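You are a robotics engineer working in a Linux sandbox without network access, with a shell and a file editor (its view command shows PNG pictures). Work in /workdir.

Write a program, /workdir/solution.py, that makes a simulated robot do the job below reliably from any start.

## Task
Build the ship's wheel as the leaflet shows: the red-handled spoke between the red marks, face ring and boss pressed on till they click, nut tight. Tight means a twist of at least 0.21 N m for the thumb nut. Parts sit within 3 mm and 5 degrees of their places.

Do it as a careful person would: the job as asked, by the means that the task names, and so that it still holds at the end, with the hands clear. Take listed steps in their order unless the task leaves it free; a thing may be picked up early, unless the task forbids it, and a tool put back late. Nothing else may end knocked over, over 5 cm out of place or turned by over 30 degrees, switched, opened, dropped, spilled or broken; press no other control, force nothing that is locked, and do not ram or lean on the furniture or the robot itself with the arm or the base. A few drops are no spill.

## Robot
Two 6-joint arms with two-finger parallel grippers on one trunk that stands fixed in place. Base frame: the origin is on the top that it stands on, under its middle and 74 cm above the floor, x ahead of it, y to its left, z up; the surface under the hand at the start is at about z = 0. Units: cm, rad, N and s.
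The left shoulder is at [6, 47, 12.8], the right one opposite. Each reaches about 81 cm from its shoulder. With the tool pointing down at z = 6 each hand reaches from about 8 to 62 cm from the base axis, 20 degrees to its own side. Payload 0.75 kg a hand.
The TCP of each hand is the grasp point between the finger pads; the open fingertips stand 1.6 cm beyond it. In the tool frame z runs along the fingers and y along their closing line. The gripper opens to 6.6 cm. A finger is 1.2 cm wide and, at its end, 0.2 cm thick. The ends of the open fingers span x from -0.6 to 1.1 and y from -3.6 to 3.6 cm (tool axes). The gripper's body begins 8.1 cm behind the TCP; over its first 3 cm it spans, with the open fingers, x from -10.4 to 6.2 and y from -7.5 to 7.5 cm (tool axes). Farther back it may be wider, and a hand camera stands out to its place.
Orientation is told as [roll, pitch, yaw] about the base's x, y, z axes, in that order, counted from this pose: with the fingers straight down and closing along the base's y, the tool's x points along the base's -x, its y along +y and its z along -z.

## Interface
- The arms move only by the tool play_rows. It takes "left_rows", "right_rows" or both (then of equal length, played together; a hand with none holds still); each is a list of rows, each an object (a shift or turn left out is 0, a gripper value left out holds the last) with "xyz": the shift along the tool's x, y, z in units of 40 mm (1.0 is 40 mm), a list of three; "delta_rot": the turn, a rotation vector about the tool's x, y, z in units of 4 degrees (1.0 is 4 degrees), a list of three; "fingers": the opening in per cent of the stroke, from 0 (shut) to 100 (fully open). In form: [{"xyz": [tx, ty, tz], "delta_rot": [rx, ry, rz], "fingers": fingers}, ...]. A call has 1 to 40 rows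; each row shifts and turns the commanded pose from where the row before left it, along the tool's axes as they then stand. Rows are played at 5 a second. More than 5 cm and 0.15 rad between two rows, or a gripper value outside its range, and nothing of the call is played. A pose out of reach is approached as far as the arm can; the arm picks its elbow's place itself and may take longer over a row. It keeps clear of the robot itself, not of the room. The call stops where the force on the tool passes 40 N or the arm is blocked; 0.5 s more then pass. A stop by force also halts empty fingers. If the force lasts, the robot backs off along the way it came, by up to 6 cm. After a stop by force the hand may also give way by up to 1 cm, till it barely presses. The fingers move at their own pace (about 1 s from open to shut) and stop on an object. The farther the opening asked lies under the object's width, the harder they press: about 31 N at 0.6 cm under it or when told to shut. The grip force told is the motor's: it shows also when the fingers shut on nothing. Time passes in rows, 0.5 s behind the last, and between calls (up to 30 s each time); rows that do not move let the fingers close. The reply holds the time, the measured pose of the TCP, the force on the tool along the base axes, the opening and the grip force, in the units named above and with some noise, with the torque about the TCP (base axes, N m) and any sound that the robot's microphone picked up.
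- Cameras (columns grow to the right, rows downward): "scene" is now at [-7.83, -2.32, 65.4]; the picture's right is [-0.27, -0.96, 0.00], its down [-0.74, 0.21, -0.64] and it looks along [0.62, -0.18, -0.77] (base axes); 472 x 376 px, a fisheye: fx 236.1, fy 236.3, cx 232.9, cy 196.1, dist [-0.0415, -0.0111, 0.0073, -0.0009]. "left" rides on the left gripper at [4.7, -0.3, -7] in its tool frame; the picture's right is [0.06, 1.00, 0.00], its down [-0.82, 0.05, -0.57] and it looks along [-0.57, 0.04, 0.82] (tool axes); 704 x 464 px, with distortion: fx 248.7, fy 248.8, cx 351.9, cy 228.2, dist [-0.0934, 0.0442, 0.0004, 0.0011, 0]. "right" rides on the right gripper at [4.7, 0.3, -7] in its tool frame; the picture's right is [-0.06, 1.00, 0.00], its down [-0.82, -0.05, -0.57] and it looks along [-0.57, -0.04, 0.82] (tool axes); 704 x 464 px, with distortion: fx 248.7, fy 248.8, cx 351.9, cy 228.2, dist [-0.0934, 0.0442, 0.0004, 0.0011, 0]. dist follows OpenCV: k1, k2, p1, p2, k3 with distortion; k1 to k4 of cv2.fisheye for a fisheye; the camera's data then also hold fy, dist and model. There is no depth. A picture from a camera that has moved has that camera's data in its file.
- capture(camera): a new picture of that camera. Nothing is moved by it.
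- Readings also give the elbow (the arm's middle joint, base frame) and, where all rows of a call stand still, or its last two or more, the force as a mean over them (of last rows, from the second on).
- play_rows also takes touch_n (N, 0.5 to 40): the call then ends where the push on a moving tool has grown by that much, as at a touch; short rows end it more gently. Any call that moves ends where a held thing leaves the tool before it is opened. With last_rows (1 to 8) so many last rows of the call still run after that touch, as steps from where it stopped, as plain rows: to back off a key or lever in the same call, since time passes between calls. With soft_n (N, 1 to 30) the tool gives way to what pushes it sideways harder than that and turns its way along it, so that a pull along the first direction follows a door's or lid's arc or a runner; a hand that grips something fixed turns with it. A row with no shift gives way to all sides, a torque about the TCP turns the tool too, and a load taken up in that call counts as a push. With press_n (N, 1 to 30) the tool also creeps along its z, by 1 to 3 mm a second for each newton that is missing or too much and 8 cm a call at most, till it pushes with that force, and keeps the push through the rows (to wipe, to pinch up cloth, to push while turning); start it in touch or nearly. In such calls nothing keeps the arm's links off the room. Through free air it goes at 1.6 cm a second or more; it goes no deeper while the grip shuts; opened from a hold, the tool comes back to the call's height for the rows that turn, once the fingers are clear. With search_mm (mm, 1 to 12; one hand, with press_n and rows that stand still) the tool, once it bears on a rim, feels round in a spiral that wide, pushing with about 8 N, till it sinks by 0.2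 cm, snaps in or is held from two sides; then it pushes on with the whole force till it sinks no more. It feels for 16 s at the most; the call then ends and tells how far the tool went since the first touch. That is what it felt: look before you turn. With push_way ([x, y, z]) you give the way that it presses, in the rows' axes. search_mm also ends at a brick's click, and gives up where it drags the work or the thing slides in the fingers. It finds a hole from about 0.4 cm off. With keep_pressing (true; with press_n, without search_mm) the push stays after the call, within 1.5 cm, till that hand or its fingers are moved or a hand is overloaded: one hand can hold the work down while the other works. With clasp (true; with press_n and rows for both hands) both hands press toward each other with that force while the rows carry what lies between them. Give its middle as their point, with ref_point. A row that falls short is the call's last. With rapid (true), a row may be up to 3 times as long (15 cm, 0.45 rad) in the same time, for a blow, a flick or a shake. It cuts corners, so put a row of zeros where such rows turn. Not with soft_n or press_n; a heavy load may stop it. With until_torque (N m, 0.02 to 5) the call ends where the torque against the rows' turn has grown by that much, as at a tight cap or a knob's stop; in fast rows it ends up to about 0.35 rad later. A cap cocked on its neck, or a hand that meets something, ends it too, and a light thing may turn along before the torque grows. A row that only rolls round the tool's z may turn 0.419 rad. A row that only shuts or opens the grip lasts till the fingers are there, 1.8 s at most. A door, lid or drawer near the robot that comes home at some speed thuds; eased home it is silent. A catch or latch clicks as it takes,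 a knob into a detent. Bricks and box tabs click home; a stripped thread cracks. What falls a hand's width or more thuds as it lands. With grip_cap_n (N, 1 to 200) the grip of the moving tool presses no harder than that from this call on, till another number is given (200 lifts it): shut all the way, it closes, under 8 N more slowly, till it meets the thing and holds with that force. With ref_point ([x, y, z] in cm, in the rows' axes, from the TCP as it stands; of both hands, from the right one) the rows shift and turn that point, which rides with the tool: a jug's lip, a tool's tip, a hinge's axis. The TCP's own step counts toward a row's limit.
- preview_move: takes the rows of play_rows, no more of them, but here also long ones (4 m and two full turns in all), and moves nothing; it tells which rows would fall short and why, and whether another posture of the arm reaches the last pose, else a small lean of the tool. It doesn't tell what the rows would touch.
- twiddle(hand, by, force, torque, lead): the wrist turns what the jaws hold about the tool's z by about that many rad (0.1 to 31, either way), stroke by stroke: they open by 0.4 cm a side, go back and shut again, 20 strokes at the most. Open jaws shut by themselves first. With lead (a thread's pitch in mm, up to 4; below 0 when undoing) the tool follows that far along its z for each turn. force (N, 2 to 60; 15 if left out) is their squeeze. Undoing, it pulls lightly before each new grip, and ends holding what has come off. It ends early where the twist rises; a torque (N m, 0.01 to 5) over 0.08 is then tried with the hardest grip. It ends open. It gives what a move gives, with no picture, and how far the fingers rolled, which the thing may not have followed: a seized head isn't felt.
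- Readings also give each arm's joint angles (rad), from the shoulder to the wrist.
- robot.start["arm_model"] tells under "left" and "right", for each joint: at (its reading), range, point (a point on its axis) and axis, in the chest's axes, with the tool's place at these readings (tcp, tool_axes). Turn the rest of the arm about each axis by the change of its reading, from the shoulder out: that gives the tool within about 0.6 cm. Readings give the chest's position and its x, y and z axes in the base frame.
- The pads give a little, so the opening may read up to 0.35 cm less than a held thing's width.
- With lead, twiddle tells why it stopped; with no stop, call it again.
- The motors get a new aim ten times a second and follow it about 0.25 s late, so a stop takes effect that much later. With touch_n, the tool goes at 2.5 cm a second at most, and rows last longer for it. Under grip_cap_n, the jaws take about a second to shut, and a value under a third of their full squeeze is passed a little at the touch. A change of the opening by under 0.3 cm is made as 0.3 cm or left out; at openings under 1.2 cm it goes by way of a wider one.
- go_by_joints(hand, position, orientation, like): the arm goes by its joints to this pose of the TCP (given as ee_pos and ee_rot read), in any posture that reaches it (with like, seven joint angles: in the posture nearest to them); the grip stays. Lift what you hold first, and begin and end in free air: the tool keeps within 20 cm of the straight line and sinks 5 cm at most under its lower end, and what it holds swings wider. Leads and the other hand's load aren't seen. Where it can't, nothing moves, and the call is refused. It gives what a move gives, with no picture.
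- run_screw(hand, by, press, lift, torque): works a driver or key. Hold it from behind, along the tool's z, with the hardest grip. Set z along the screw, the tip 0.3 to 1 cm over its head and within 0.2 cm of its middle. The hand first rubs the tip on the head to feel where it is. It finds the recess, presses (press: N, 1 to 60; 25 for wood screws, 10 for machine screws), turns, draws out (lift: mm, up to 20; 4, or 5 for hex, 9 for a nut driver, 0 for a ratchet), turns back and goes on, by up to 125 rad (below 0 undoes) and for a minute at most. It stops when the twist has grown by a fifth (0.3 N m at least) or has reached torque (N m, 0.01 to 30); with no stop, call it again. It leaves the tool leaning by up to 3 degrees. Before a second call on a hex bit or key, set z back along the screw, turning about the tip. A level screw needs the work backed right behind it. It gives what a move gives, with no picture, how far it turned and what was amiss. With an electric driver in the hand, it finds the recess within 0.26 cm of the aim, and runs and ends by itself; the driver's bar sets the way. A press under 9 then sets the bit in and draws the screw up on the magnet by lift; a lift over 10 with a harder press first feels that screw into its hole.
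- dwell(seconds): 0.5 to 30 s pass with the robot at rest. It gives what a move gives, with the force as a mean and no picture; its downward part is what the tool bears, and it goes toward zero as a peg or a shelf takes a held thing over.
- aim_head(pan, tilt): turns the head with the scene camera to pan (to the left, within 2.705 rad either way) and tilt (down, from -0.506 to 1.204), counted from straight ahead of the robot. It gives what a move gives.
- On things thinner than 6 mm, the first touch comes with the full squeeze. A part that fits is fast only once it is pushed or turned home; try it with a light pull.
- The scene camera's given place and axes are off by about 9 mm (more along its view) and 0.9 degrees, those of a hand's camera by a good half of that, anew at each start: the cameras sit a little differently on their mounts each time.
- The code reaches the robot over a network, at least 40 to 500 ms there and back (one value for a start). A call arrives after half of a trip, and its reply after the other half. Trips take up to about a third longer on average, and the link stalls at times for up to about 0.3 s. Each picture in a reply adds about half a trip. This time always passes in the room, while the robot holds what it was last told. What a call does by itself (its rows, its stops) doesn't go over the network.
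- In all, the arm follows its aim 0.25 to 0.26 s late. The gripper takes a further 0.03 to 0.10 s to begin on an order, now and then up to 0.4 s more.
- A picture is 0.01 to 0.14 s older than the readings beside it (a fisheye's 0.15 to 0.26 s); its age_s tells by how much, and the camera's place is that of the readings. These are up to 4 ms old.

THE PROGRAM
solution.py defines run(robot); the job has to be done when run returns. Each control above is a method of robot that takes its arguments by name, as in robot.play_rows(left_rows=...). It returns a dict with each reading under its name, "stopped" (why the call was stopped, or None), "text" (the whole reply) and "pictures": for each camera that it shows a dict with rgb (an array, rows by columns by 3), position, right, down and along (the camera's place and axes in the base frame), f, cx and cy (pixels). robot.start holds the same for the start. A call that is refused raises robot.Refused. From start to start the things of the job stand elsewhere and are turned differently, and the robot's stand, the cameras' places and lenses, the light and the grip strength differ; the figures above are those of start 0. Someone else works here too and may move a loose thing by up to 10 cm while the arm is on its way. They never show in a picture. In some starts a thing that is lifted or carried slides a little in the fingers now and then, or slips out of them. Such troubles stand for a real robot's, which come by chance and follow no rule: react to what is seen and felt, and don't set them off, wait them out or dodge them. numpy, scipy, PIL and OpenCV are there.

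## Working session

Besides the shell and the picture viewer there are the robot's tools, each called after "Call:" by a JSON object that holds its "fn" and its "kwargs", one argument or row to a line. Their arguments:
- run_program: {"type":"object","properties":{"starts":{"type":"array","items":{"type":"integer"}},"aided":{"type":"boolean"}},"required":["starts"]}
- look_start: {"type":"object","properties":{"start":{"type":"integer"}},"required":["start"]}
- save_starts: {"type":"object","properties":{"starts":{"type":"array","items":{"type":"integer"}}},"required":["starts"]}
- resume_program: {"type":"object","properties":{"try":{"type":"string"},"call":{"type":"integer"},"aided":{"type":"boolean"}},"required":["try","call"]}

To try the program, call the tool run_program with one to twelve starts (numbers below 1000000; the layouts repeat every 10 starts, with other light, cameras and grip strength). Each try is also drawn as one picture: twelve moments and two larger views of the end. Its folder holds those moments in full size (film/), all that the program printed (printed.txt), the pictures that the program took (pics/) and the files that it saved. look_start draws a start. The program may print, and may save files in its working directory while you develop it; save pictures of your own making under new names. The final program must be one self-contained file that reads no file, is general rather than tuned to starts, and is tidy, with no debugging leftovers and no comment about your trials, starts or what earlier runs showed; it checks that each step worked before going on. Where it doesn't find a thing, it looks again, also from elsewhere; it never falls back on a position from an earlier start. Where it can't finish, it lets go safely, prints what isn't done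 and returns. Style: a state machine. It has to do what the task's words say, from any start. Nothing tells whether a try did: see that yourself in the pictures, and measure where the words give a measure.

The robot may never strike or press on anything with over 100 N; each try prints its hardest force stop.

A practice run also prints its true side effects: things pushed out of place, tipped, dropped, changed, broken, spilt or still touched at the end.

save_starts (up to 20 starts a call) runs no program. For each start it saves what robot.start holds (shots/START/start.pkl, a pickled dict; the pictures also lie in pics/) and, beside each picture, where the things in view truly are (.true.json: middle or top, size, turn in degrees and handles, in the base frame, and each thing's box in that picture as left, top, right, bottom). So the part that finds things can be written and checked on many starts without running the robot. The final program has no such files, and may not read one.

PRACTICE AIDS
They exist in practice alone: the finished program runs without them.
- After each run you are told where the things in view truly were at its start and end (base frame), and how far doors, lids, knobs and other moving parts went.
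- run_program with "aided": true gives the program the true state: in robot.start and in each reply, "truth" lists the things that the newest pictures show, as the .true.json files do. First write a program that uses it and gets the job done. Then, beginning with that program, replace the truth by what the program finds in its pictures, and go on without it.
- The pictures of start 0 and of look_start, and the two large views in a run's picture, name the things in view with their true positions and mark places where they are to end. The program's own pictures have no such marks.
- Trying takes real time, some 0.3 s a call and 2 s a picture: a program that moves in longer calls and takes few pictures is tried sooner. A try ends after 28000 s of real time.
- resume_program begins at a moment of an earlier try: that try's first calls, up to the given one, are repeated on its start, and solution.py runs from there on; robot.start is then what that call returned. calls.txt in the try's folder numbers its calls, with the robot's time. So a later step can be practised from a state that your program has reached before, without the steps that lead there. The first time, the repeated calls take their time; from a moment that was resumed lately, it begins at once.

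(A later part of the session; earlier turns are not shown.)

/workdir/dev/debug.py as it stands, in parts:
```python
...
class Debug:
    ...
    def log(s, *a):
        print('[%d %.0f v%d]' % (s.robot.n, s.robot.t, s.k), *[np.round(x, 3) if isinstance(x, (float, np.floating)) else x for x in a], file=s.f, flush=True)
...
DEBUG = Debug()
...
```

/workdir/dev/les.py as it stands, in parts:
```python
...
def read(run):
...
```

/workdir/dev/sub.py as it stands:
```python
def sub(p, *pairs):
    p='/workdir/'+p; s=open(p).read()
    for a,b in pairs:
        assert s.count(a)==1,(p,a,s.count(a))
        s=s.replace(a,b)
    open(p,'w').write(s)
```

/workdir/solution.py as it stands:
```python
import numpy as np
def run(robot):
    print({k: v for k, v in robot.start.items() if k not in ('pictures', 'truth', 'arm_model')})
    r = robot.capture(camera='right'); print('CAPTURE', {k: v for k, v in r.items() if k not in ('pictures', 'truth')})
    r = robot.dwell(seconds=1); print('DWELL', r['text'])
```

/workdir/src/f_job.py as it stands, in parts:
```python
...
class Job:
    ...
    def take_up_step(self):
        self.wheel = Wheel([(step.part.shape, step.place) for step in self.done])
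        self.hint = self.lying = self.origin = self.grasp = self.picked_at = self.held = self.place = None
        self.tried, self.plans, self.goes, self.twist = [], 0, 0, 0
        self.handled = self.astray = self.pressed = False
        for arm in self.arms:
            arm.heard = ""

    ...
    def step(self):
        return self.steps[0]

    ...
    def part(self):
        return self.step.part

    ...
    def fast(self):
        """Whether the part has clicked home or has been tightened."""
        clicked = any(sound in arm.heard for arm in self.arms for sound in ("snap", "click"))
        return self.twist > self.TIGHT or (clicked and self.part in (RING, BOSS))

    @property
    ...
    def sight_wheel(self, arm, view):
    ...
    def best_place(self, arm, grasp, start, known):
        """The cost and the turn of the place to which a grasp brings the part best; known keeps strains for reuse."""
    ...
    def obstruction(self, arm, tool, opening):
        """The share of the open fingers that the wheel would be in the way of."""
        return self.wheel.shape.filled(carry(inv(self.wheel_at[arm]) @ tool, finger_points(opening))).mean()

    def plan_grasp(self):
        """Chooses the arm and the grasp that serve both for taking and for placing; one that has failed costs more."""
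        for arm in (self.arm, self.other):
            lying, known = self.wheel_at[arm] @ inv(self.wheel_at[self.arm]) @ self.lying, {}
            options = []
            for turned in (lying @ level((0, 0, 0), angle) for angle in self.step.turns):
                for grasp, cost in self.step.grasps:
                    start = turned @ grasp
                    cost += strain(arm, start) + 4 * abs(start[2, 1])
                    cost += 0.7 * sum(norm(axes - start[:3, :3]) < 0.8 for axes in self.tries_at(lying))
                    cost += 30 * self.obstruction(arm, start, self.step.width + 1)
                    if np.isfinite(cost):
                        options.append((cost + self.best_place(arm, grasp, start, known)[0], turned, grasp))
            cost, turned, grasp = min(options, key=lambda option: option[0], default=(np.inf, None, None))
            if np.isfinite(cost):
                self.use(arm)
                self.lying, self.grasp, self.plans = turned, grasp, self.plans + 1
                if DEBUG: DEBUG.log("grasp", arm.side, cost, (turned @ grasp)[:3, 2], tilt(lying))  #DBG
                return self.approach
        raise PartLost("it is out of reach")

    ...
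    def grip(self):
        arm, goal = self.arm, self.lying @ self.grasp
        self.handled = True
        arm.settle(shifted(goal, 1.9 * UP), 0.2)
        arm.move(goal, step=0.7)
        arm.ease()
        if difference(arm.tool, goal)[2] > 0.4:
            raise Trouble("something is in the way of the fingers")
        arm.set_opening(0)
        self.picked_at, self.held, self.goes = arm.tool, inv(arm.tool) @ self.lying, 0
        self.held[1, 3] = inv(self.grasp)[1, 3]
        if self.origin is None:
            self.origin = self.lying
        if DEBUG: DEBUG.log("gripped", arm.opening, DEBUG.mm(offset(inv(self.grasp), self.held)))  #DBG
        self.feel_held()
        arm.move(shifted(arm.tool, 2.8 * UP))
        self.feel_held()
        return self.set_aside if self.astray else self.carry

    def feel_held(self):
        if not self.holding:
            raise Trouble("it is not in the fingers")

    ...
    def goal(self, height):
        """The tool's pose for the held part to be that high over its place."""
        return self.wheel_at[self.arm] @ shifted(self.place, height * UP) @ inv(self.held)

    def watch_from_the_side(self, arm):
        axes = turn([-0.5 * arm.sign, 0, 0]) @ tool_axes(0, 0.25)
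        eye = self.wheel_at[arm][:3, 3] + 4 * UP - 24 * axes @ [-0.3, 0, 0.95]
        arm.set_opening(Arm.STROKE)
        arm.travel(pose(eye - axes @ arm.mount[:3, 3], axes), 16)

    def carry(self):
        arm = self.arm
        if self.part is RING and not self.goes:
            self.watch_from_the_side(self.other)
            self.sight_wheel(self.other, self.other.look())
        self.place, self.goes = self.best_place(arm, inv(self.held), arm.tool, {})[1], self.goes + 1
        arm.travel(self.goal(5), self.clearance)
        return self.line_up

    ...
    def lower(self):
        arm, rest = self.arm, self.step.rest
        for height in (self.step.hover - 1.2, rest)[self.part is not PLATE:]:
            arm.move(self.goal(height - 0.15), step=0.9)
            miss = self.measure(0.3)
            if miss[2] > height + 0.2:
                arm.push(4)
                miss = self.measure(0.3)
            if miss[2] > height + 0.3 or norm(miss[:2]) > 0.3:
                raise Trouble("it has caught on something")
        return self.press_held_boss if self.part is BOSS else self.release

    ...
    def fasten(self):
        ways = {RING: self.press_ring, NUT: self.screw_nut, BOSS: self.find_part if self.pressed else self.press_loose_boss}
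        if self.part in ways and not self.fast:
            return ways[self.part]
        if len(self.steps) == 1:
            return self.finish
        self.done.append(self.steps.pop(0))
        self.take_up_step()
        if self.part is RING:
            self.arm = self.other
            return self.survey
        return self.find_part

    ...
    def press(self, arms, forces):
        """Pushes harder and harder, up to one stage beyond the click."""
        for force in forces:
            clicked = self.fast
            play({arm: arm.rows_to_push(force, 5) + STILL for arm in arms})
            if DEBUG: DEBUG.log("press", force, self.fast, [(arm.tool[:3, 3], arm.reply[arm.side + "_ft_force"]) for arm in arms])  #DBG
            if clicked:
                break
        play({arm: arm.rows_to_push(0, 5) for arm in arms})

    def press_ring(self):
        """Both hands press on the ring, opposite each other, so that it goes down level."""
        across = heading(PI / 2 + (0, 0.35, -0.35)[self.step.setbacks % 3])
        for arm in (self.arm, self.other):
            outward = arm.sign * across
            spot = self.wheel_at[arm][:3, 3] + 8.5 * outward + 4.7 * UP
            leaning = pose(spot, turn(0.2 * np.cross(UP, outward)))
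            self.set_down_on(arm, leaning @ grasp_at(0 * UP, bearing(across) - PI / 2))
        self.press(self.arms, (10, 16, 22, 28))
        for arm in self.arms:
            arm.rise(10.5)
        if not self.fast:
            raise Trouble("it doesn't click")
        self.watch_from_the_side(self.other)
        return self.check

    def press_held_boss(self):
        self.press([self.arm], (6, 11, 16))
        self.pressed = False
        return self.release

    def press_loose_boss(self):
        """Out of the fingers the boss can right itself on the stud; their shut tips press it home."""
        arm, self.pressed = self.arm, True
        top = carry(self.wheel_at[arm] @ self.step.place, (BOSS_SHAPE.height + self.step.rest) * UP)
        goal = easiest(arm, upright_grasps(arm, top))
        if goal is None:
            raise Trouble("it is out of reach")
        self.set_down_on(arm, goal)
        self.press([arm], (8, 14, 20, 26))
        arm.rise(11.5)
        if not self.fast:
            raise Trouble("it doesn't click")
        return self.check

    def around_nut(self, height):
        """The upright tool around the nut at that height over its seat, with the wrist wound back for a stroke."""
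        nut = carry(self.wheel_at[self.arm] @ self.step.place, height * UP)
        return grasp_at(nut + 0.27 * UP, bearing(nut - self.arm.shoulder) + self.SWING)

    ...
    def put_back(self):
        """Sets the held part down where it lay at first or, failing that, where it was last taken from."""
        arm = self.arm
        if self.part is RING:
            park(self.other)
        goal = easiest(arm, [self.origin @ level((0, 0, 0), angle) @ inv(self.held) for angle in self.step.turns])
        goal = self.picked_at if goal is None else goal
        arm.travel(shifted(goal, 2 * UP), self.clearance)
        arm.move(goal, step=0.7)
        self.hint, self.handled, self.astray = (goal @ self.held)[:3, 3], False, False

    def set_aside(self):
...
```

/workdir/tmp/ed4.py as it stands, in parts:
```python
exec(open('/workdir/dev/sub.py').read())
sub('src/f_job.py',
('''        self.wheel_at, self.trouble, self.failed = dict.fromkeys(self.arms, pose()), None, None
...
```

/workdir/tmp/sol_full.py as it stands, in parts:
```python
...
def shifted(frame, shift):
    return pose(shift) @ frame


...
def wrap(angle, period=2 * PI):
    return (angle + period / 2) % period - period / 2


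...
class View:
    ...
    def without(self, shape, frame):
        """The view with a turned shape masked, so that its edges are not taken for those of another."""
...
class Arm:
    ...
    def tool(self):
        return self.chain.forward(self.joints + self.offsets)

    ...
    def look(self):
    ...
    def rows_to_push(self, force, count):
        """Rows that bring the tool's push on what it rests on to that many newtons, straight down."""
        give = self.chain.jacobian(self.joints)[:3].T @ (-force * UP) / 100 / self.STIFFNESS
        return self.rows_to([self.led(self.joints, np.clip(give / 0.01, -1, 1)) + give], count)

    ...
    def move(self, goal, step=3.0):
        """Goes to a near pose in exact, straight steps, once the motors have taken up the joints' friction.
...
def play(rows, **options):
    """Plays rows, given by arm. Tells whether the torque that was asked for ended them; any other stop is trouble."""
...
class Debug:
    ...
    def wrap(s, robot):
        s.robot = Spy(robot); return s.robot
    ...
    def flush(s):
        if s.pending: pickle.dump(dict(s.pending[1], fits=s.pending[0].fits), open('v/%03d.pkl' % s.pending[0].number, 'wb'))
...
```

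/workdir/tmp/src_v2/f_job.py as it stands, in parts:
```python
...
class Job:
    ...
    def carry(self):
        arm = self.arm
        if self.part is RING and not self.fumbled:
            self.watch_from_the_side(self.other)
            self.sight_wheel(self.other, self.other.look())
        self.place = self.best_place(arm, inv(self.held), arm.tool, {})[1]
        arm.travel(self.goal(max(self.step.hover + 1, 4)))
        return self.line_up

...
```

Call:
{"fn": "resume_program", "kwargs": {
  "try": "039_start114",
  "call": 919,
  "aided": true
}}

```text
start 114: the program ran to its end; ended at 1135 s after 2 calls; force stops 0; side effects: wheel boss is still touched; picture: runs/040_start114/film.png
truly, at the start (base frame, cm): wheel back middle [25.2, 8.2, 3.1], turned 86.0 degrees; red handled spoke middle [30.3, 31.1, 2.3], turned -90.0 degrees; spoke middle [30.3, 27.3, 2.3], turned -90.0 degrees; spoke middle [30.3, 23.5, 2.3], turned -90.0 degrees; spoke middle [30.4, 50.1, 2.3], turned -90.0 degrees; spoke middle [30.4, 46.3, 2.3], turned -90.0 degrees; spoke middle [30.4, 42.5, 2.3], turned -90.0 degrees; spoke middle [30.3, 38.7, 2.3], turned -90.0 degrees; spoke middle [30.3, 34.9, 2.3], turned -90.0 degrees; hub plate middle [32.1, -21.4, 1.4], turned -82.0 degrees; face ring middle [32.1, -21.4, 2.2], turned -82.0 degrees; thumb nut middle [39.6, -38.9, 1.4], turned 140.0 degrees; red boss middle [32.0, -38.7, 1.8], turned 98.0 degrees; wheel parts board middle [32.7, -25.3, 0.8], turned -82.0 degrees; wheel parts board middle [29.8, 36.9, 1.3], turned -90.0 degrees; leaflet middle [60.3, 5.8, 13.3], turned -93.0 degrees
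truly, at the end (base frame, cm): wheel back middle [25.0, 8.4, 3.1], turned 86.0 degrees; red handled spoke middle [17.2, 9.0, 2.6], turned 86.0 degrees; spoke middle [19.8, 14.4, 2.6], turned 41.0 degrees; spoke middle [25.5, 16.2, 2.6], turned -4.0 degrees; spoke middle [30.2, 2.4, 2.6], turned -139.0 degrees; spoke middle [19.0, 3.3, 2.6], turned 131.0 degrees; spoke middle [24.4, 0.5, 2.6], turned 176.0 degrees; spoke middle [32.8, 7.9, 2.6], turned -94.0 degrees; spoke middle [30.9, 13.5, 2.6], turned -49.0 degrees; hub plate middle [25.0, 8.4, 3.9], turned -85.0 degrees; face ring middle [25.0, 8.4, 4.0], turned -94.0 degrees; thumb nut middle [25.0, 8.4, 4.8], turned 110.0 degrees; red boss middle [25.0, 8.4, 6.3], turned 159.0 degrees; wheel parts board middle [29.8, 36.9, 1.3], turned -90.0 degrees; leaflet middle [60.3, 5.8, 13.3], turned -93.0 degrees; wheel parts board middle [32.7, -25.3, 0.8], turned -81.0 degrees
{'stopped': None, 'text': 'time: 1133.5\nleft_ee_pos: [27.82, 33.65, 20.4]\nleft_ee_rot: [-0.032, 0.043, -0.006]\nleft_ft_force: [0.2, -0.4, 0.5]\nleft_moment: [0.0, -0.05, 0.02]\nleft_opening: 4.83\nleft_grip_force: 0.2\nleft_joint angles: [0.51, -0.323, 0.0, 1.986, 0.049, 1.501, 0.501]\nleft_elbow: [2.62, 48.9, 43.1]\nright_ee_pos: [25.16, 7.85, 7.2]\nright_ee_rot: [0.031, 0.189, -2.121]\nright_ft_force: [2.3, 6.1, 11.9]\nright_moment: [-0.22, 0.11, 0.0]\nright_opening: 2.43\nright_grip_force: 30.0\nright_joint angles: [1.26, 0.75, 0.0, 0.948, -0.079, 1.265, -2.882]\nright_elbow: [13.6, -23.39, 30.71]\nchest position: [0.02, -0.0, 12.8]\nchest axes: [[1.0, 0.0, 0.0001], [0.0, 1.0, 0.0], [-0.0001, 0.0, 1.0]]\nhead pan, tilt: [-0.009, 0.93]', 'time': 1133.5, 'left_ee_pos': [27.82, 33.65, 20.4], 'left_ee_rot': [-0.032, 0.043, -0.006], 'left_ft_force':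 [0.2, -0.4, 0.5], 'left_moment': [0.0, -0.05, 0.02], 'left_opening': 4.83, 'left_grip_force': 0.2, 'left_joint angles': [0.51, -0.323, 0.0, 1.986, 0.049, 1.501, 0.501], 'left_elbow': [2.62, 48.9, 43.1], 'right_ee_pos': [25.16, 7.85, 7.2], 'right_ee_rot': [0.031, 0.189, -2.121], 'right_ft_force': [2.3, 6.1, 11.9], 'right_moment': [-0.22, 0.11, 0.0], 'right_opening': 2.43, 'right_grip_force': 30.0, 'right_joint angles': [1.26, 0.75, 0.0, 0.948, -0.079, 1.265, -2.882], 'right_elbow': [13.6, -23.39, 30.71], 'chest position': [0.02, -0.0, 12.8], 'chest axes': [[1.0, 0.0, 0.0001], [0.0, 1.0, 0.0], [-0.0001, 0.0, 1.0]], 'head pan, tilt': [-0.009, 0.93]}
CAPTURE {'stopped': None, 'text': 'taken', 'taken': ''}
DWELL time: 1135.3
left_ee_pos: [27.82, 33.66, 20.41]
left_ee_rot: [-0.032, 0.043, -0.006]
left_ft_force: [-0.2, -1.6, -0.4]
left_mean force: [0.54, -0.49, 0.06]
left_moment: [0.04, -0.01, 0.03]
left_opening: 4.83
left_grip_force: 0.0
left_joint angles: [0.51, -0.323, 0.0, 1.986, 0.049, 1.501, 0.501]
left_elbow: [2.62, 48.9, 43.1]
right_ee_pos: [25.12, 7.79, 7.11]
right_ee_rot: [0.031, 0.186, -2.126]
right_ft_force: [0.6, 1.2, 9.7]
right_mean force: [0.83, 1.15, 9.57]
right_moment: [-0.17, 0.25, -0.04]
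right_opening: 2.43
right_grip_force: 29.5
right_joint angles: [1.262, 0.75, 0.0, 0.951, -0.08, 1.265, -2.876]
right_elbow: [13.6, -23.39, 30.71]
chest position: [0.02, -0.0, 12.8]
chest axes: [[1.0, 0.0, 0.0001], [0.0, 1.0, 0.0], [-0.0001, 0.0, 1.0]]
head pan, tilt: [-0.009, 0.93]
```

```bash
cd /workdir && cp tmp/sol_full.py solution.py && grep -B4 -A3 "go_by_joints {'heard': 'snap'" runs/*/log.txt | cut -c1-190 | head -60; echo; for f in runs/03[6-9]*/log.txt; do echo -n "${f:5:12} "; awk '/== press_ring/{p=1} /in place\? face ring/{printf "%s %s | ", (p?"AFTER":"before"), $0}' $f | sed -E 's/\[[0-9]+ [0-9]+ v[0-9]+\] in place\? face ring//g; s/T\[[^]]*, ([0-9.]+)\] [-0-9/]+/T\1/g' | cut -c1-250; echo; done
```

```text
runs/024_start35/log.txt-[976 1269 v143] held 1.0 40 [-0.4  0.3  2.6  0.1 -0.2 -0.4]
runs/024_start35/log.txt-[976 1269 v143] wheel 0.777 349 [ 0.1 -0.2  0.2 -0.  -0.  -0. ] T[29.9, -0.3, 3.1] 161/0
runs/024_start35/log.txt-[976 1269 v143]   off [ 0.1 -0.3 13.   0.2 -0.3  0. ] T[0.0, 0.0, 7.5] -74/1
runs/024_start35/log.txt-[976 1269 v143] == lower boss 1 right
runs/024_start35/log.txt:[979 1273 v143]    >> go_by_joints {'heard': 'snap'}
runs/024_start35/log.txt-[980 1273 v144] held 0.95 40 [-0.4  0.3  2.6  0.1 -0.2 -0.4]
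runs/024_start35/log.txt-[980 1273 v144] wheel 0.763 321 [-0.5  0.1 -0.2  0.   0.1  0.1] T[29.9, -0.3, 3.1] 161/0
runs/024_start35/log.txt-[980 1273 v144]   off [ 0.5 -0.4  0.7  0.1 -0.6  0. ] T[0.0, 0.0, 6.3] -74/1
--
runs/026_start38/log.txt-[966 1272 v127] held 1.0 41 [-1.8  0.3  5.  -0.3 -0.   0.1]
runs/026_start38/log.txt-[966 1272 v127] wheel 0.776 362 [-1.  -0.9 -2.7 -0.2  0.2  0. ] T[32.3, 2.8, 3.1] -36/0
runs/026_start38/log.txt-[966 1272 v127]   off [ 0.1  0.9 14.   0.2 -0.1  0. ] T[0.0, 0.2, 7.6] -148/1
runs/026_start38/log.txt-[966 1272 v127] == lower boss 1 right
runs/026_start38/log.txt:[969 1275 v127]    >> go_by_joints {'heard': 'snap'}
runs/026_start38/log.txt-[970 1275 v128] held 1.0 41 [-1.7  0.3  4.8 -0.3 -0.   0.1]
runs/026_start38/log.txt-[970 1275 v128] wheel 0.75 332 [ 0.7  1.   2.3  0.2 -0.3  0.2] T[32.3, 2.8, 3.1] -36/0
runs/026_start38/log.txt-[970 1275 v128]   off [-0.6  0.2  0.4 -0.2  0.3  0. ] T[0.0, 0.1, 6.3] -148/1
--
runs/026_start47/log.txt-[965 1404 v127] held 1.0 39 [-1.5  0.3  4.6  0.2  0.1 -0. ]
runs/026_start47/log.txt-[965 1404 v127] wheel 0.766 397 [-0.2  0.1 -1.2 -0.   0.1  0. ] T[26.4, 1.5, 3.1] -19/0
runs/026_start47/log.txt-[965 1404 v127]   off [ 0.1  0.3 13.4 -0.   0.   0. ] T[0.1, 0.0, 7.6] -121/0
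runs/026_start47/log.txt-[965 1404 v127] == lower boss 1 right
runs/026_start47/log.txt:[968 1407 v127]    >> go_by_joints {'heard': 'snap'}
runs/026_start47/log.txt-[969 1407 v128] held 1.0 39 [-1.3  0.3  4.5  0.2  0.1 -0. ]
runs/026_start47/log.txt-[969 1407 v128] wheel 0.772 360 [-0.   0.2  0.3 -0.  -0.1 -0. ] T[26.4, 1.5, 3.1] -19/0
runs/026_start47/log.txt-[969 1407 v128]   off [-0.3  0.4  0.4 -0.   0.2  0. ] T[0.0, 0.0, 6.3] -121/0
--
runs/029_start50/log.txt-[888 1043 v121] held 1.0 39 [-1.2  0.3  5.2 -0.   0.1 -0.3]
runs/029_start50/log.txt-[888 1043 v121] wheel 0.723 412 [ 0.1 -0.3 -0.9 -0.1 -0.  -0. ] T[21.0, -1.3, 3.1] 152/0
runs/029_start50/log.txt-[888 1043 v121]   off [-0.  -0.2 14.2  0.   0.   0. ] T[0.1, 0.1, 7.7] -149/0
runs/029_start50/log.txt-[888 1043 v121] == lower boss 1 right
runs/029_start50/log.txt:[891 1046 v121]    >> go_by_joints {'heard': 'snap'}
runs/029_start50/log.txt-[892 1046 v122] held 1.0 39 [-1.1  0.2  5.1 -0.   0.1 -0.3]
runs/029_start50/log.txt-[892 1046 v122] wheel 0.724 373 [-0.3  0.4  0.9  0.1  0.1  0.1] T[21.0, -1.3, 3.1] 152/0
runs/029_start50/log.txt-[892 1046 v122]   off [ 0.2 -0.  -0.1  0.1 -0.2  0. ] T[0.0, 0.0, 6.3] -149/0
--
runs/029_start58/log.txt-[932 1201 v125] held 1.0 42 [-0.4  0.1  3.6  0.1 -0.4  0.3]
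runs/029_start58/log.txt-[932 1201 v125] wheel 0.746 343 [ 0.1 -0.2 -1.8 -0.  -0.  -0. ] T[32.4, 2.7, 3.1] -35/0
runs/029_start58/log.txt-[932 1201 v125]   off [ 0.1 -0.5 14.5 -0.   0.   0. ] T[0.2, 0.0, 7.8] -118/1
runs/029_start58/log.txt-[932 1201 v125] == lower boss 1 right
runs/029_start58/log.txt:[935 1204 v125]    >> go_by_joints {'heard': 'snap'}
runs/029_start58/log.txt-[936 1204 v126] held 1.0 42 [-0.2  0.1  3.3  0.1 -0.4  0.3]
runs/029_start58/log.txt-[936 1204 v126] wheel 0.753 312 [-0.2  0.2  0.8  0.1  0.   0.2] T[32.4, 2.7, 3.1] -35/0
runs/029_start58/log.txt-[936 1204 v126]   off [-0.4  0.2 -0.6 -0.   0.4  0. ] T[0.0, 0.0, 6.3] -118/1

036_start100 before  0.852 499 [-0.3  0.2  2.3 -0.2 -0.2 -0. ] T4.1 | AFTER  0.843 503 [-0.4  0.   0.8 -0.  -0.1  0. ] T4.0 | 

036_start101 before  0.796 496 [-0.2 -0.6  2.  -0.1 -0.   0. ] T4.1 | AFTER  0.805 497 [-0.1 -0.1  0.3  0.1 -0.   0. ] T4.0 | 

037_start100 before  0.866 500 [-0.3  0.1  2.3 -0.2 -0.  -0.3] T4.1 | AFTER  0.846 501 [-0.4  0.2  1.  -0.2 -0.  -0. ] T4.0 | 

038_start50/ before  0.226 470 [ 0.  -0.1  1.1 -0.  -0.   0. ] T2.2 | before  0.249 465 [-0.1 -0.   2.2  0.  -0.   0. ] T2.2 | before  0.877 495 [-0.   0.   2.3 -0.  -0.   0. ] T4.1 | AFTER  0.869 496 [-0.6  0.   1.3 -0.1 -0.1  0.3] T4.0 | 

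038_start51/ before  0.695 452 [-0.6 -0.3 -8.1  0.7 -1.3  0.1] T4.1 | before  0.422 443 [-0.7 -1.7 -3.5 -0.5  1.7  1.1] T4.1 | before  0.712 468 [ 0.   0.4 -8.6 -0.5 -0.1  0. ] T4.1 | before  0.893 495 [-0.2 -0.3  2.4  0.1  0.  -0.1] T4.1 | AFTER  0.848 500 [-0.1

038_start52/ before  0.282 478 [ 0.   0.2  0.2 -0.  -0.  -0. ] T2.2 | before  0.255 435 [-0.2  0.1  1.   0.   0.  -0. ] T2.2 | before  0.845 502 [ 0.6 -0.2  2.3 -0.   0.2  0.1] T4.1 | AFTER  0.838 499 [ 0.5 -0.   1.1  0.1  0.1  0.4] T4.0 | 

038_start53/ before  0.848 434 [ 2.8 -0.7 10.6  0.3  0.2  0.2] T4.9 | before  0.931 405 [ 2.9 -0.6 10.3 -0.1 -0.3  0.2] T4.9 | before  0.789 470 [-0.  -0.1  1.9 -0.1  0.1  0. ] T4.1 | AFTER  0.782 477 [-0.2 -0.2  0.5  0.1  0.   0.2] T4.0 | 

038_start54/ before  0.814 446 [ 0.1 -0.2  2.6 -0.4  0.6  0.2] T4.1 | AFTER  0.863 495 [-0.1 -0.5  1.2  0.1  0.   0.6] T4.0 | 

038_start55/ before  0.253 479 [-0.  -0.2  0.2  0.   0.  -0. ] T2.2 | before  0.265 449 [ 0.3 -0.1  1.1 -0.  -0.   0. ] T2.2 | before  0.269 479 [ 0.  -0.1  0.3  0.   0.  -0. ] T3.0 | before  0.267 454 [ 0.   0.1  0.2 -0.   0.  -0. ] T3.0 | before  0.254 460 [-0.

038_start56/ before  0.283 473 [-0.2 -0.   0.1  0.   0.  -0. ] T2.2 | before  0.279 462 [ 0.1 -0.1  0.2  0.   0.  -0. ] T2.2 | before  0.79 499 [-0.2 -0.1  2.1 -0.3  0.  -0.2] T4.1 | AFTER  0.779 498 [-0.2  0.1  0.5 -0.1 -0.1 -0. ] T4.0 | 

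038_start57/ before  0.294 456 [ 0.1  0.1  0.2 -0.  -0.  -0. ] T2.2 | before  0.293 440 [-0.2  0.1  1.1  0.   0.  -0. ] T2.2 | before  0.823 485 [ 0.5 -0.1  2.3  0.  -0.   0. ] T4.1 | AFTER  0.804 489 [ 0.3 -0.1  0.7  0.   0.1 -0. ] T4.0 | 

039_start110 before  0.784 495 [-0.1  0.1  1.9 -0.1  0.1 -0. ] T4.1 | AFTER  0.769 497 [-0.2  0.1  0.5 -0.2  0.1 -0.1] T4.0 | 

039_start111 before  0.86 494 [-0.1 -0.8  2.4  0.  -0.  -0. ] T4.1 | AFTER  0.849 496 [-0.1 -0.5  1.3  0.3  0.1  0.1] T4.0 | 

039_start112 before  0.812 501 [ 0.6 -0.1  1.8  0.  -0.1  0. ] T4.1 | AFTER  0.804 504 [ 0.3 -0.1  0.5  0.4  0.1  0.1] T4.0 | 

039_start113 before  0.853 496 [-0.6  0.1  2.2 -0.   0.   0. ] T4.1 | AFTER  0.844 499 [-0.6 -0.1  1.5 -0.2  0.1  0.2] T4.0 | 

039_start114 before  0.849 491 [-0.4 -0.4  2.2 -0.  -0.   0. ] T4.1 | AFTER  0.843 496 [-0.1 -0.2  0.7  0.1 -0.2 -0.2] T4.0 | 

039_start115 before  0.848 494 [-0.6  0.2  2.  -0.  -0.1 -0. ] T4.1 | AFTER  0.835 485 [-0.7  0.2  1.7 -0.   0.1 -0.3] T4.0 | 

039_start116 before  0.875 496 [-0.7  0.1  2.4 -0.  -0.   0. ] T4.1 | AFTER  0.853 496 [-0.3 -0.   0.9 -0.  -0.1  0. ] T4.0 | 

039_start117 before  0.838 499 [ 0.6 -0.7  2.5  0.3 -0.   0.2] T4.1 | AFTER  0.828 500 [ 0.5 -0.3  1.3  0.4 -0.   0. ] T4.0 | 

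039_start118 before  0.304 460 [-0.1  0.1  1.1  0.   0.  -0. ] T2.2 | before  0.279 438 [-0.2 -0.1  0.3 -0.  -0.  -0. ] T2.2 | before  0.84 514 [ 0.6 -0.1  2.2  0.   0.  -0. ] T4.1 | AFTER  0.829 514 [0.2 0.  0.6 0.  0.1 0.1] T4.0 | 

039_start119 before  0.811 498 [-0.1 -0.2  2.4 -0.  -0.   0.1] T4.1 | AFTER  0.812 505 [ 0.2 -0.5  1.3  0.1 -0.2  0.4] T4.0 | 
```

```bash
cd /workdir && for f in runs/03[6-9]*/log.txt; do echo -n "${f:5:12} "; awk '/== press_ring/{p=1} /== check/{p=0} p&&/press /{print}' $f | sed -E 's/\[[0-9]+ [0-9]+ v[0-9]+\] press //; s/array\(\[[-0-9. ]+,[-0-9. ]+, *([-0-9. ]+)\]\)/\1/g; s/\[[-0-9.]+, [-0-9.]+, ([-0-9.]+)\]/F\1/g' | tr '\n' ' ' | cut -c1-250; echo; done; grep -c "press_loose_boss" runs/0[23]*/log.txt | grep -v ":0"
```

```text
036_start100 10 True [(6.16 , F16.9), (6.172, F7.9)] 16 True [(6.162, F22.9), (6.152, F21.6)] 

036_start101 10 True [(6.13 , F15.4), (6.123, F7.1)] 16 True [(6.13 , F22.4), (6.103, F18.3)] 

037_start100 10 False [(6.073, F11.9), (6.291, F10.9)] 16 True [(6.053, F20.4), (6.161, F21.9)] 22 True [(6.047, F30.3), (6.15 , F25.1)] 

038_start50/ 10 True [(6.157, F16.0), (6.152, F8.2)] 16 True [(6.129, F21.7), (6.132, F21.5)] 

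038_start51/ 10 True [(6.194, F11.6), (6.081, F11.6)] 16 True [(6.186, F21.7), (6.062, F20.9)] 

038_start52/ 10 True [(6.188, F12.7), (6.145, F9.5)] 16 True [(6.188, F18.2), (6.126, F20.6)] 

038_start53/ 10 False [(6.091, F12.4), (6.242, F10.5)] 16 True [(6.071, F21.2), (6.085, F21.5)] 22 True [(6.072, F26.3), (6.073, F25.7)] 

038_start54/ 10 True [(6.093, F12.9), (6.122, F10.8)] 16 True [(6.083, F22.8), (6.098, F22.6)] 

038_start55/ 10 True [(6.082, F11.6), (6.085, F10.7)] 16 True [(6.072, F21.5), (6.065, F22.1)] 

038_start56/ 10 True [(6.03 , F13.5), (6.176, F10.2)] 16 True [(5.999, F23.5), (6.157, F20.3)] 

038_start57/ 10 True [(6.09 , F12.1), (6.175, F8.0)] 16 True [(6.08 , F21.9), (6.155, F21.2)] 

039_start110 10 True [(6.149, F12.6), (6.237, F10.9)] 16 True [(6.14 , F21.2), (6.227, F25.4)] 

039_start111 10 False [(6.196, F13.3), (6.234, F8.8)] 16 True [(6.176, F20.8), (6.116, F17.5)] 22 True [(6.177, F26.8), (6.106, F24.5)] 

039_start112 10 True [(6.146, F13.5), (6.135, F10.6)] 16 True [(6.135, F23.1), (6.116, F23.1)] 

039_start113 10 True [(6.119, F8.6), (6.084, F10.7)] 16 True [(6.098, F23.2), (6.065, F23.6)] 

039_start114 10 True [(6.14 , F9.5), (6.159, F10.6)] 16 True [(6.082, F21.1), (6.13 , F22.2)] 

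039_start115 10 True [(6.073, F12.6), (6.056, F13.6)] 16 True [(6.074, F15.9), (6.046, F19.2)] 

039_start116 10 False [(6.068, F12.4), (6.243, F10.2)] 16 True [(6.029, F23.6), (6.153, F16.3)] 22 True [(6.019, F24.0), (6.143, F23.8)] 

039_start117 10 False [(6.133, F12.3), (6.236, F11.2)] 16 True [(6.093, F21.7), (6.165, F20.0)] 22 True [(6.093, F25.5), (6.166, F23.2)] 

039_start118 10 True [(6.059, F14.3), (6.12 , F9.4)] 16 True [(6.06 , F22.6), (6.102, F20.2)] 

039_start119 10 True [(6.082, F17.0), (6.123, F9.7)] 16 True [(6.082, F17.4), (6.104, F21.7)] 

runs/039_start114/log.txt:1
```

```bash
cd /workdir && export OMP_NUM_THREADS=1 OPENBLAS_NUM_THREADS=1 && python3 - <<'EOF'
exec(open('/workdir/dev/sub.py').read())
sub('src/f_job.py',
("        self.handled = self.astray = self.pressed = False\n","        self.handled = self.astray = self.pressed = self.bore_pull = False\n"),
('''        """Whether the part has clicked home or has been tightened."""
        clicked = any(sound in arm.heard for arm in self.arms for sound in ("snap", "click"))
        return self.twist > self.TIGHT or (clicked and self.part in (RING, BOSS))
''','''        """Whether the part has been tightened, has clicked home or has borne a pull."""
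        clicked = any(sound in arm.heard for arm in self.arms for sound in ("snap", "click"))
        return self.twist > self.TIGHT or (clicked and self.part in (RING, BOSS)) or self.bore_pull
'''),
('''                    cost += 30 * self.obstruction(arm, start, self.step.width + 1)
''','''                    cost += 30 * self.obstruction(arm, start, self.step.width + 1)
                    cost -= 0.2 * self.pressed * start[1, 3] * arm.sign
'''),
('''        self.feel_held()
        arm.move(shifted(arm.tool, 2.8 * UP))
''','''        self.feel_held()
        if self.pressed and not self.astray:
            return self.try_by_pull
        arm.move(shifted(arm.tool, 2.8 * UP))
'''),
("            arm.move(self.goal(height - 0.15), step=0.9)\n","            arm.move(self.goal(height if self.part is BOSS else height - 0.15), step=0.9)\n"),
('''        ways = {RING: self.press_ring, NUT: self.screw_nut, BOSS: self.find_part if self.pressed else self.press_loose_boss}
        if self.part in ways and not self.fast:
            return ways[self.part]
''','''        ways = {RING: self.press_ring, NUT: self.screw_nut, BOSS: self.press_loose_boss}
        if self.part in ways and not self.fast:
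            return self.find_part if self.pressed else ways[self.part]
'''),
("            play({arm: arm.rows_to_push(force, 5) + STILL for arm in arms})\n","            play({arm: arm.rows_to_push(force, 8) + STILL for arm in arms})\n"),
('''        self.press(self.arms, (10, 16, 22, 28))
''','''        self.press(self.arms, (18, 23, 28))
        self.pressed = True
'''),
('''        self.press([self.arm], (6, 11, 16))
        self.pressed = False
''','''        self.press([self.arm], (14, 17))
'''),
("        self.press([arm], (8, 14, 20, 26))\n","        self.press([arm], (14, 20, 26))\n"),
('''    def around_nut(self, height):''','''    def try_by_pull(self):
        """A click may go unheard. A part that is fast takes the wheel along when it is lifted a little."""
        arm, eye, start = self.arm, self.eye, self.arm.tool
        held, self.held, wheels = self.held, None, []
        if eye is not arm:
            self.watch_from_the_side(eye)
        spot, to_eye = carry(inv(self.wheel_at[arm]), start[:3, 3]), self.wheel_at[eye] @ inv(self.wheel_at[arm])
        for lift in (0, 0.9):
            arm.move(shifted(start, lift * UP), step=0.6)
            self.sight_wheel(eye, eye.look().without(self.part.shape, to_eye @ arm.tool @ held))
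            wheels.append(self.wheel_at[eye])
        rise = (carry(wheels[1], spot) - carry(wheels[0], spot))[2]
        if DEBUG: DEBUG.log("pull", rise, arm.tool[2, 3] - start[2, 3], arm.opening, DEBUG.brief(self.wheel), DEBUG.brief(self.part))  #DBG
        self.held, self.pressed, self.bore_pull, self.wheel_at[eye] = held, False, rise > 0.35, wheels[0]
        if not self.fast:
            return self.carry
        arm.move(start, step=0.6)
        return self.release

    def around_nut(self, height):'''),
("        self.hint, self.handled, self.astray = (goal @ self.held)[:3, 3], False, False\n",
 "        self.hint = (goal @ self.held)[:3, 3]\n        self.handled = self.astray = self.pressed = False\n"),
)
EOF
grep -n "pressed" src/f_job.py; cat dev/resume.py dev/drops.py
```

```text
105:        self.handled = self.astray = self.pressed = self.bore_pull = False
363:                    cost -= 0.2 * self.pressed * start[1, 3] * arm.sign
432:        if self.pressed and not self.astray:
533:            return self.find_part if self.pressed else ways[self.part]
568:        self.pressed = True
582:        arm, self.pressed = self.arm, True
607:        self.held, self.pressed, self.bore_pull, self.wheel_at[eye] = held, False, rise > 0.35, wheels[0]
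687:        self.handled = self.astray = self.pressed = False
def run(robot):
    spy = DEBUG.wrap(robot)
    print(list(robot.start)[:40], list(robot.start.get('pictures', {})))
    if 'arm_model' not in robot.start:
        spy.start = dict(pickle.load(open('/workdir/shots/%d/start.pkl' % SAVED, 'rb')), **robot.start)
    if 'scene' not in spy.start.get('pictures', {}):
        spy.start = dict(spy.start, pictures=robot.capture(camera='scene')['pictures'])
    job = Job(spy)
    try: job.run()
    finally: DEBUG.flush()
class Dropper(Job):
    def __init__(s, robot):
        super().__init__(robot)
        s.rng = np.random.default_rng(int(abs(robot.start['left_ee_pos'][0] * 1e4 + robot.start['pictures']['scene']['f'] * 1e3)))
        s.todo = [s.steps[k] for k in s.rng.choice(8, SPOKES, replace=False)] + [x for x, p in zip(s.steps[8:], CHANCES) if s.rng.random() < p]
    def carry(s):
        if s.step in s.todo:
            s.todo.remove(s.step); arm = s.arm
            s.place = s.best_place(arm, inv(s.held), arm.tool, {})[1]
            share = s.rng.choice([0, s.rng.uniform(.1, .9), s.rng.uniform(.1, .9), 1])
            end = s.goal(5); start = arm.over(arm.tool, s.rng.uniform(6, 11) if share == 0 else 11)
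            if share == 0: arm.move(start)
            elif share == 1: arm.travel(end)
            else:
                p = arm.path_to([start, arm.over(end, 11)], 3); arm.travel(arm.chain.forward(p[2 + int(share * (len(p) - 3))] + arm.offsets))
            play({arm: [{'fingers': 100 * min(6.6, s.step.width + .7) / 6.6}] * 2})
            arm.set_opening(0)
            print('DROP', s.part.name, round(share, 2), arm.tool[:3, 3].round(1)); DEBUG.log('DROP', s.part.name, share, arm.tool[:3, 3])
            raise Trouble('dropped')
        return super().carry()
def run(robot):
    job = Dropper(DEBUG.wrap(robot))
    try: job.run()
    finally: DEBUG.flush()
```

```bash
cd /workdir && export OMP_NUM_THREADS=1 OPENBLAS_NUM_THREADS=1 && python3 - <<'EOF'
exec(open('/workdir/dev/sub.py').read())
sub('src/f_job.py',
("        if self.pressed and not self.astray:\n","        if self.pressed and norm((self.lying - self.wheel_at[arm])[:2, 3]) < 1.2:\n"),
("        self.held, self.pressed, self.bore_pull, self.wheel_at[eye] = held, False, rise > 0.35, wheels[0]\n",
 "        self.held, self.bore_pull, self.wheel_at[eye] = held, rise > 0.35, wheels[0]\n"),
("        self.hint = (goal @ self.held)[:3, 3]\n        self.handled = self.astray = self.pressed = False\n",
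 "        self.hint, self.handled, self.astray = (goal @ self.held)[:3, 3], False, False\n"),
("""        self.place, self.goes = self.best_place(arm, inv(self.held), arm.tool, {})[1], self.goes + 1
""","""        self.place = self.best_place(arm, inv(self.held), arm.tool, {})[1]
        self.goes, self.pressed = self.goes + 1, False
"""))
EOF
cat > dev/deaf.py <<'EOF'
class Deaf(Job):
    """First the presses are left out (the pull must say: loose); later the clicks go unheard (the pull must say: fast)."""
    def __init__(s, robot):
        super().__init__(robot); s.pulls = {}
    def press(s, arms, forces):
        if not s.pulls.get(s.part): return
        super().press(arms, forces)
        DEBUG.log('deafened', [arm.heard for arm in s.arms])
        for arm in s.arms: arm.heard = ''
    def try_by_pull(s):
        s.pulls[s.part] = s.pulls.get(s.part, 0) + 1
        nxt = super().try_by_pull(); print('PULL', s.part.name, s.pulls[s.part], s.bore_pull); return nxt
def run(robot):
    job = Deaf(DEBUG.wrap(robot))
    try: job.run()
    finally: DEBUG.flush()
EOF
python3 build.py deaf.py
```

```text
1899 lines
```

Call:
{"fn": "run_program", "kwargs": {
  "starts": [110,114,116,118],
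  "aided": true
}}

```text
start 110: the program ran to its end; ended at 1481 s after 1339 calls; force stops 0; side effects: none; picture: runs/041_start110/film.png
truly, at the start (base frame, cm): wheel back middle [21.1, -0.9, 3.1], turned 152.0 degrees; red handled spoke middle [30.1, 30.9, 2.3], turned -87.0 degrees; spoke middle [30.3, 27.1, 2.3], turned -87.0 degrees; spoke middle [30.5, 23.3, 2.3], turned -87.0 degrees; spoke middle [29.2, 49.8, 2.3], turned -87.0 degrees; spoke middle [29.4, 46.0, 2.3], turned -87.0 degrees; spoke middle [29.5, 42.3, 2.3], turned -87.0 degrees; spoke middle [29.7, 38.5, 2.3], turned -87.0 degrees; spoke middle [29.9, 34.7, 2.3], turned -87.0 degrees; hub plate middle [28.6, -31.7, 1.4], turned -88.0 degrees; face ring middle [27.1, -30.9, 2.2], turned 16.0 degrees; thumb nut middle [33.8, -47.0, 1.4], turned -88.0 degrees; red boss middle [24.9, -49.0, 1.8], turned 179.0 degrees; leaflet middle [55.0, -2.3, 13.3], turned -91.0 degrees; wheel parts board middle [29.3, 36.6, 1.3], turned -87.0 degrees; wheel parts board middle [28.8, -35.7, 0.8], turned -88.0 degrees
truly, at the end (base frame, cm): wheel back middle [20.1, -5.4, 3.1], turned 150.0 degrees; red handled spoke middle [16.3, -12.2, 2.6], turned 150.0 degrees; spoke middle [13.4, -1.6, 2.6], turned 61.0 degrees; spoke middle [12.5, -7.4, 2.6], turned 105.0 degrees; spoke middle [23.9, 1.3, 2.6], turned -30.0 degrees; spoke middle [22.2, -13.0, 2.6], turned 15.0 degrees; spoke middle [26.9, -9.2, 2.6], turned -119.0 degrees; spoke middle [27.7, -3.4, 2.6], turned -75.0 degrees; spoke middle [18.1, 2.2, 2.6], turned 15.0 degrees; hub plate middle [28.6, -31.7, 1.4], turned -88.0 degrees; face ring middle [25.9, -30.0, 2.2], turned 107.0 degrees; thumb nut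 middle [33.8, -47.0, 1.4], turned -88.0 degrees; red boss middle [24.9, -49.0, 1.8], turned 179.0 degrees; wheel parts board middle [28.8, -35.7, 0.8], turned -88.0 degrees; wheel parts board middle [29.3, 36.5, 1.3], turned -87.0 degrees; leaflet middle [55.0, -2.3, 13.3], turned -91.0 degrees
Setback with the face ring: it doesn't click.
PULL face ring 1 False
Setback with the face ring: it doesn't click.
PULL face ring 2 False
Setback with the face ring: the wheel is not where it was.
Setback with the face ring: a move was stopped: stopped in row 12 (right hand): the held thing left the tool; the commanded pose is now the measured one.
Setback with the face ring: it doesn't click.
PULL face ring 3 False
Setback with the face ring: it doesn't click.
PULL face ring 4 False
Setback with the face ring: the wheel is not where it was.
Setback with the face ring: it doesn't click.
PULL face ring 5 False
Setback with the face ring: it can't be made out in the fingers.
Setback with the face ring: it can't be made out in the fingers.
Setback with the face ring: it can't be made out in the fingers.
Setback with the face ring: a move was stopped: stopped (right hand): the held thing left the tool; the commanded pose is now the measured one.
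Not done: face ring, hub plate, thumb nut, boss.

start 114: the program ran to its end; ended at 2220 s after 1904 calls; force stops 0; side effects: none; picture: runs/041_start114/film.png
truly, at the start (base frame, cm): wheel back middle [25.2, 8.2, 3.1], turned 86.0 degrees; red handled spoke middle [30.3, 31.1, 2.3], turned -90.0 degrees; spoke middle [30.3, 27.3, 2.3], turned -90.0 degrees; spoke middle [30.3, 23.5, 2.3], turned -90.0 degrees; spoke middle [30.4, 50.1, 2.3], turned -90.0 degrees; spoke middle [30.4, 46.3, 2.3], turned -90.0 degrees; spoke middle [30.4, 42.5, 2.3], turned -90.0 degrees; spoke middle [30.3, 38.7, 2.3], turned -90.0 degrees; spoke middle [30.3, 34.9, 2.3], turned -90.0 degrees; hub plate middle [32.1, -21.4, 1.4], turned -82.0 degrees; face ring middle [32.1, -21.4, 2.2], turned -82.0 degrees; thumb nut middle [39.6, -38.9, 1.4], turned 140.0 degrees; red boss middle [32.0, -38.7, 1.8], turned 98.0 degrees; wheel parts board middle [32.7, -25.3, 0.8], turned -82.0 degrees; wheel parts board middle [29.8, 36.9, 1.3], turned -90.0 degrees; leaflet middle [60.3, 5.8, 13.3], turned -93.0 degrees
truly, at the end (base frame, cm): wheel back middle [23.0, 12.9, 4.1], turned 93.0 degrees; red handled spoke middle [15.1, 12.5, 3.5], turned 93.0 degrees; spoke middle [22.6, 20.6, 4.7], turned 4.0 degrees; spoke middle [17.1, 18.1, 4.3], turned 49.0 degrees; spoke middle [30.7, 13.3, 3.8], turned -87.0 degrees; spoke middle [28.7, 7.8, 3.1], turned -134.0 degrees; spoke middle [23.3, 5.3, 2.7], turned -180.0 degrees; spoke middle [17.7, 7.3, 2.9], turned 137.0 degrees; spoke middle [28.1, 18.7, 4.5], turned -43.0 degrees; hub plate middle [23.0, 12.8, 4.9], turned -78.0 degrees; face ring middle [22.9, 12.8, 5.0], turned -87.0 degrees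; thumb nut middle [22.9, 12.7, 5.9], turned 114.0 degrees; red boss middle [22.9, 12.5, 7.3], turned 133.0 degrees; wheel parts board middle [29.8, 37.0, 1.3], turned -90.0 degrees; wheel parts board middle [32.7, -25.3, 0.8], turned -82.0 degrees; leaflet middle [60.3, 5.8, 13.3], turned -93.0 degrees
Setback with the face ring: it doesn't click.
PULL face ring 1 False
Setback with the face ring: it doesn't click.
PULL face ring 2 False
Setback with the face ring: it has caught on something.
Setback with the face ring: it doesn't click.
PULL face ring 3 True
Setback with the boss: it doesn't click.
PULL boss 1 False
Setback with the boss: it doesn't click.
PULL boss 2 False
Setback with the boss: the wheel is not where it was.
Setback with the boss: the wheel is not where it was.
Setback with the boss: the wheel is not where it was.
Setback with the boss: the wheel is not where it was.
Setback with the boss: the wheel is not where it was.
Setback with the boss: the wheel is not where it was.
Setback with the boss: the wheel is not where it was.
Setback with the boss: the wheel is not where it was.
Setback with the boss: the wheel is not where it was.
Setback with the boss: the wheel is not where it was.
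Not done: boss.

start 116: the program ran to its end; ended at 2136 s after 1625 calls; force stops 0; side effects: none; picture: runs/041_start116/film.png
truly, at the start (base frame, cm): wheel back middle [34.9, 1.8, 3.1], turned 157.0 degrees; red handled spoke middle [32.9, 30.3, 2.3], turned -89.0 degrees; spoke middle [32.9, 26.5, 2.3], turned -89.0 degrees; spoke middle [33.0, 22.7, 2.3], turned -89.0 degrees; spoke middle [32.7, 49.3, 2.3], turned -89.0 degrees; spoke middle [32.7, 45.5, 2.3], turned -89.0 degrees; spoke middle [32.8, 41.7, 2.3], turned -89.0 degrees; spoke middle [32.8, 37.9, 2.3], turned -89.0 degrees; spoke middle [32.9, 34.1, 2.3], turned -89.0 degrees; hub plate middle [31.0, -31.2, 1.4], turned -94.0 degrees; face ring middle [29.9, -28.4, 2.2], turned 170.0 degrees; thumb nut middle [34.5, -46.9, 1.4], turned -94.0 degrees; red boss middle [25.5, -46.3, 1.8], turned -94.0 degrees; leaflet middle [59.5, -1.5, 13.3], turned -90.0 degrees; wheel parts board middle [30.8, -35.1, 0.8], turned -94.0 degrees; wheel parts board middle [32.3, 36.1, 1.3], turned -89.0 degrees
truly, at the end (base frame, cm): wheel back middle [33.5, -0.7, 3.1], turned 159.0 degrees; red handled spoke middle [30.6, -8.0, 2.6], turned 159.0 degrees; spoke middle [30.3, 6.5, 2.6], turned 24.0 degrees; spoke middle [26.2, 2.1, 2.6], turned 69.0 degrees; spoke middle [40.9, -3.5, 2.6], turned -111.0 degrees; spoke middle [36.7, -7.9, 2.6], turned -156.0 degrees; spoke middle [40.6, 2.4, 2.6], turned -66.0 degrees; spoke middle [36.3, 6.7, 2.6], turned -21.0 degrees; spoke middle [26.4, -3.8, 2.6], turned 113.0 degrees; hub plate middle [33.5, -0.6, 3.9], turned -78.0 degrees; face ring middle [33.5, -0.7, 4.0], turned 69.0 degrees; thumb nut middle [33.5, -0.7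, 4.8], turned -84.0 degrees; red boss middle [33.4, -0.7, 6.4], turned -86.0 degrees; wheel parts board middle [30.8, -35.1, 0.8], turned -94.0 degrees; wheel parts board middle [32.3, 35.9, 1.3], turned -89.0 degrees
truly, parts that move: left small pail handle turns from 0 (shut) to 266 (open) degrees: -0 at the start, -0 to -0 on the way, -0 at the end
Setback with the face ring: it doesn't click.
PULL face ring 1 False
Setback with the face ring: it doesn't click.
PULL face ring 2 False
Setback with the face ring: a move was stopped: stopped (right hand): the held thing left the tool; the commanded pose is now the measured one.
Setback with the face ring: it doesn't click.
PULL face ring 3 False
Setback with the face ring: a move was stopped: stopped (right hand): the held thing left the tool; the commanded pose is now the measured one.
Setback with the face ring: a move was stopped: stopped in row 1 (right hand): the held thing left the tool; the commanded pose is now the measured one.
Setback with the face ring: it doesn't click.
PULL face ring 4 True
The wheel is built.

start 118: the program ran to its end; ended at 1130 s after 919 calls; force stops 0; side effects: none; picture: runs/041_start118/film.png
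truly, at the start (base frame, cm): wheel back middle [32.4, 2.8, 3.1], turned -35.0 degrees; red handled spoke middle [30.0, 30.1, 2.3], turned -100.0 degrees; spoke middle [29.4, 26.3, 2.3], turned -100.0 degrees; spoke middle [28.7, 22.6, 2.3], turned -100.0 degrees; spoke middle [33.3, 48.8, 2.3], turned -100.0 degrees; spoke middle [32.7, 45.0, 2.3], turned -100.0 degrees; spoke middle [32.0, 41.3, 2.3], turned -100.0 degrees; spoke middle [31.3, 37.5, 2.3], turned -100.0 degrees; spoke middle [30.7, 33.8, 2.3], turned -100.0 degrees; hub plate middle [30.9, -33.2, 1.4], turned -88.0 degrees; face ring middle [30.1, -28.7, 2.2], turned 74.0 degrees; thumb nut middle [35.9, -48.6, 1.4], turned -88.0 degrees; red boss middle [26.3, -47.2, 1.8], turned -174.0 degrees; leaflet middle [59.4, 2.6, 13.3], turned -94.0 degrees; wheel parts board middle [30.5, 35.9, 1.3], turned -100.0 degrees; wheel parts board middle [31.0, -37.2, 0.8], turned -88.0 degrees
truly, at the end (base frame, cm): wheel back middle [32.4, 2.8, 3.1], turned -35.0 degrees; red handled spoke middle [36.9, 9.2, 2.6], turned -35.0 degrees; spoke middle [38.7, -1.7, 2.6], turned -125.0 degrees; spoke middle [40.1, 4.1, 2.6], turned -80.0 degrees; spoke middle [26.0, 7.4, 2.6], turned 55.0 degrees; spoke middle [31.0, 10.5, 2.6], turned 10.0 degrees; spoke middle [24.7, 1.5, 2.6], turned 100.0 degrees; spoke middle [27.9, -3.6, 2.6], turned 145.0 degrees; spoke middle [33.7, -5.0, 2.6], turned -170.0 degrees; hub plate middle [32.4, 2.8, 3.9], turned -87.0 degrees; face ring middle [32.4, 2.8, 4.0], turned 55.0 degrees; thumb nut middle [32.4, 2.8, 4.8], turned -49.0 degrees; red boss middle [32.4, 2.8, 6.4], turned -117.0 degrees; wheel parts board middle [31.0, -37.2, 0.8], turned -88.0 degrees; wheel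 parts board middle [30.5, 35.8, 1.3], turned -100.0 degrees; leaflet middle [59.4, 2.6, 13.3], turned -94.0 degrees
truly, parts that move: left small pail handle turns from 0 (shut) to 266 (open) degrees: -0 at the start, -0 to -0 on the way, -0 at the end
The wheel is built.
```

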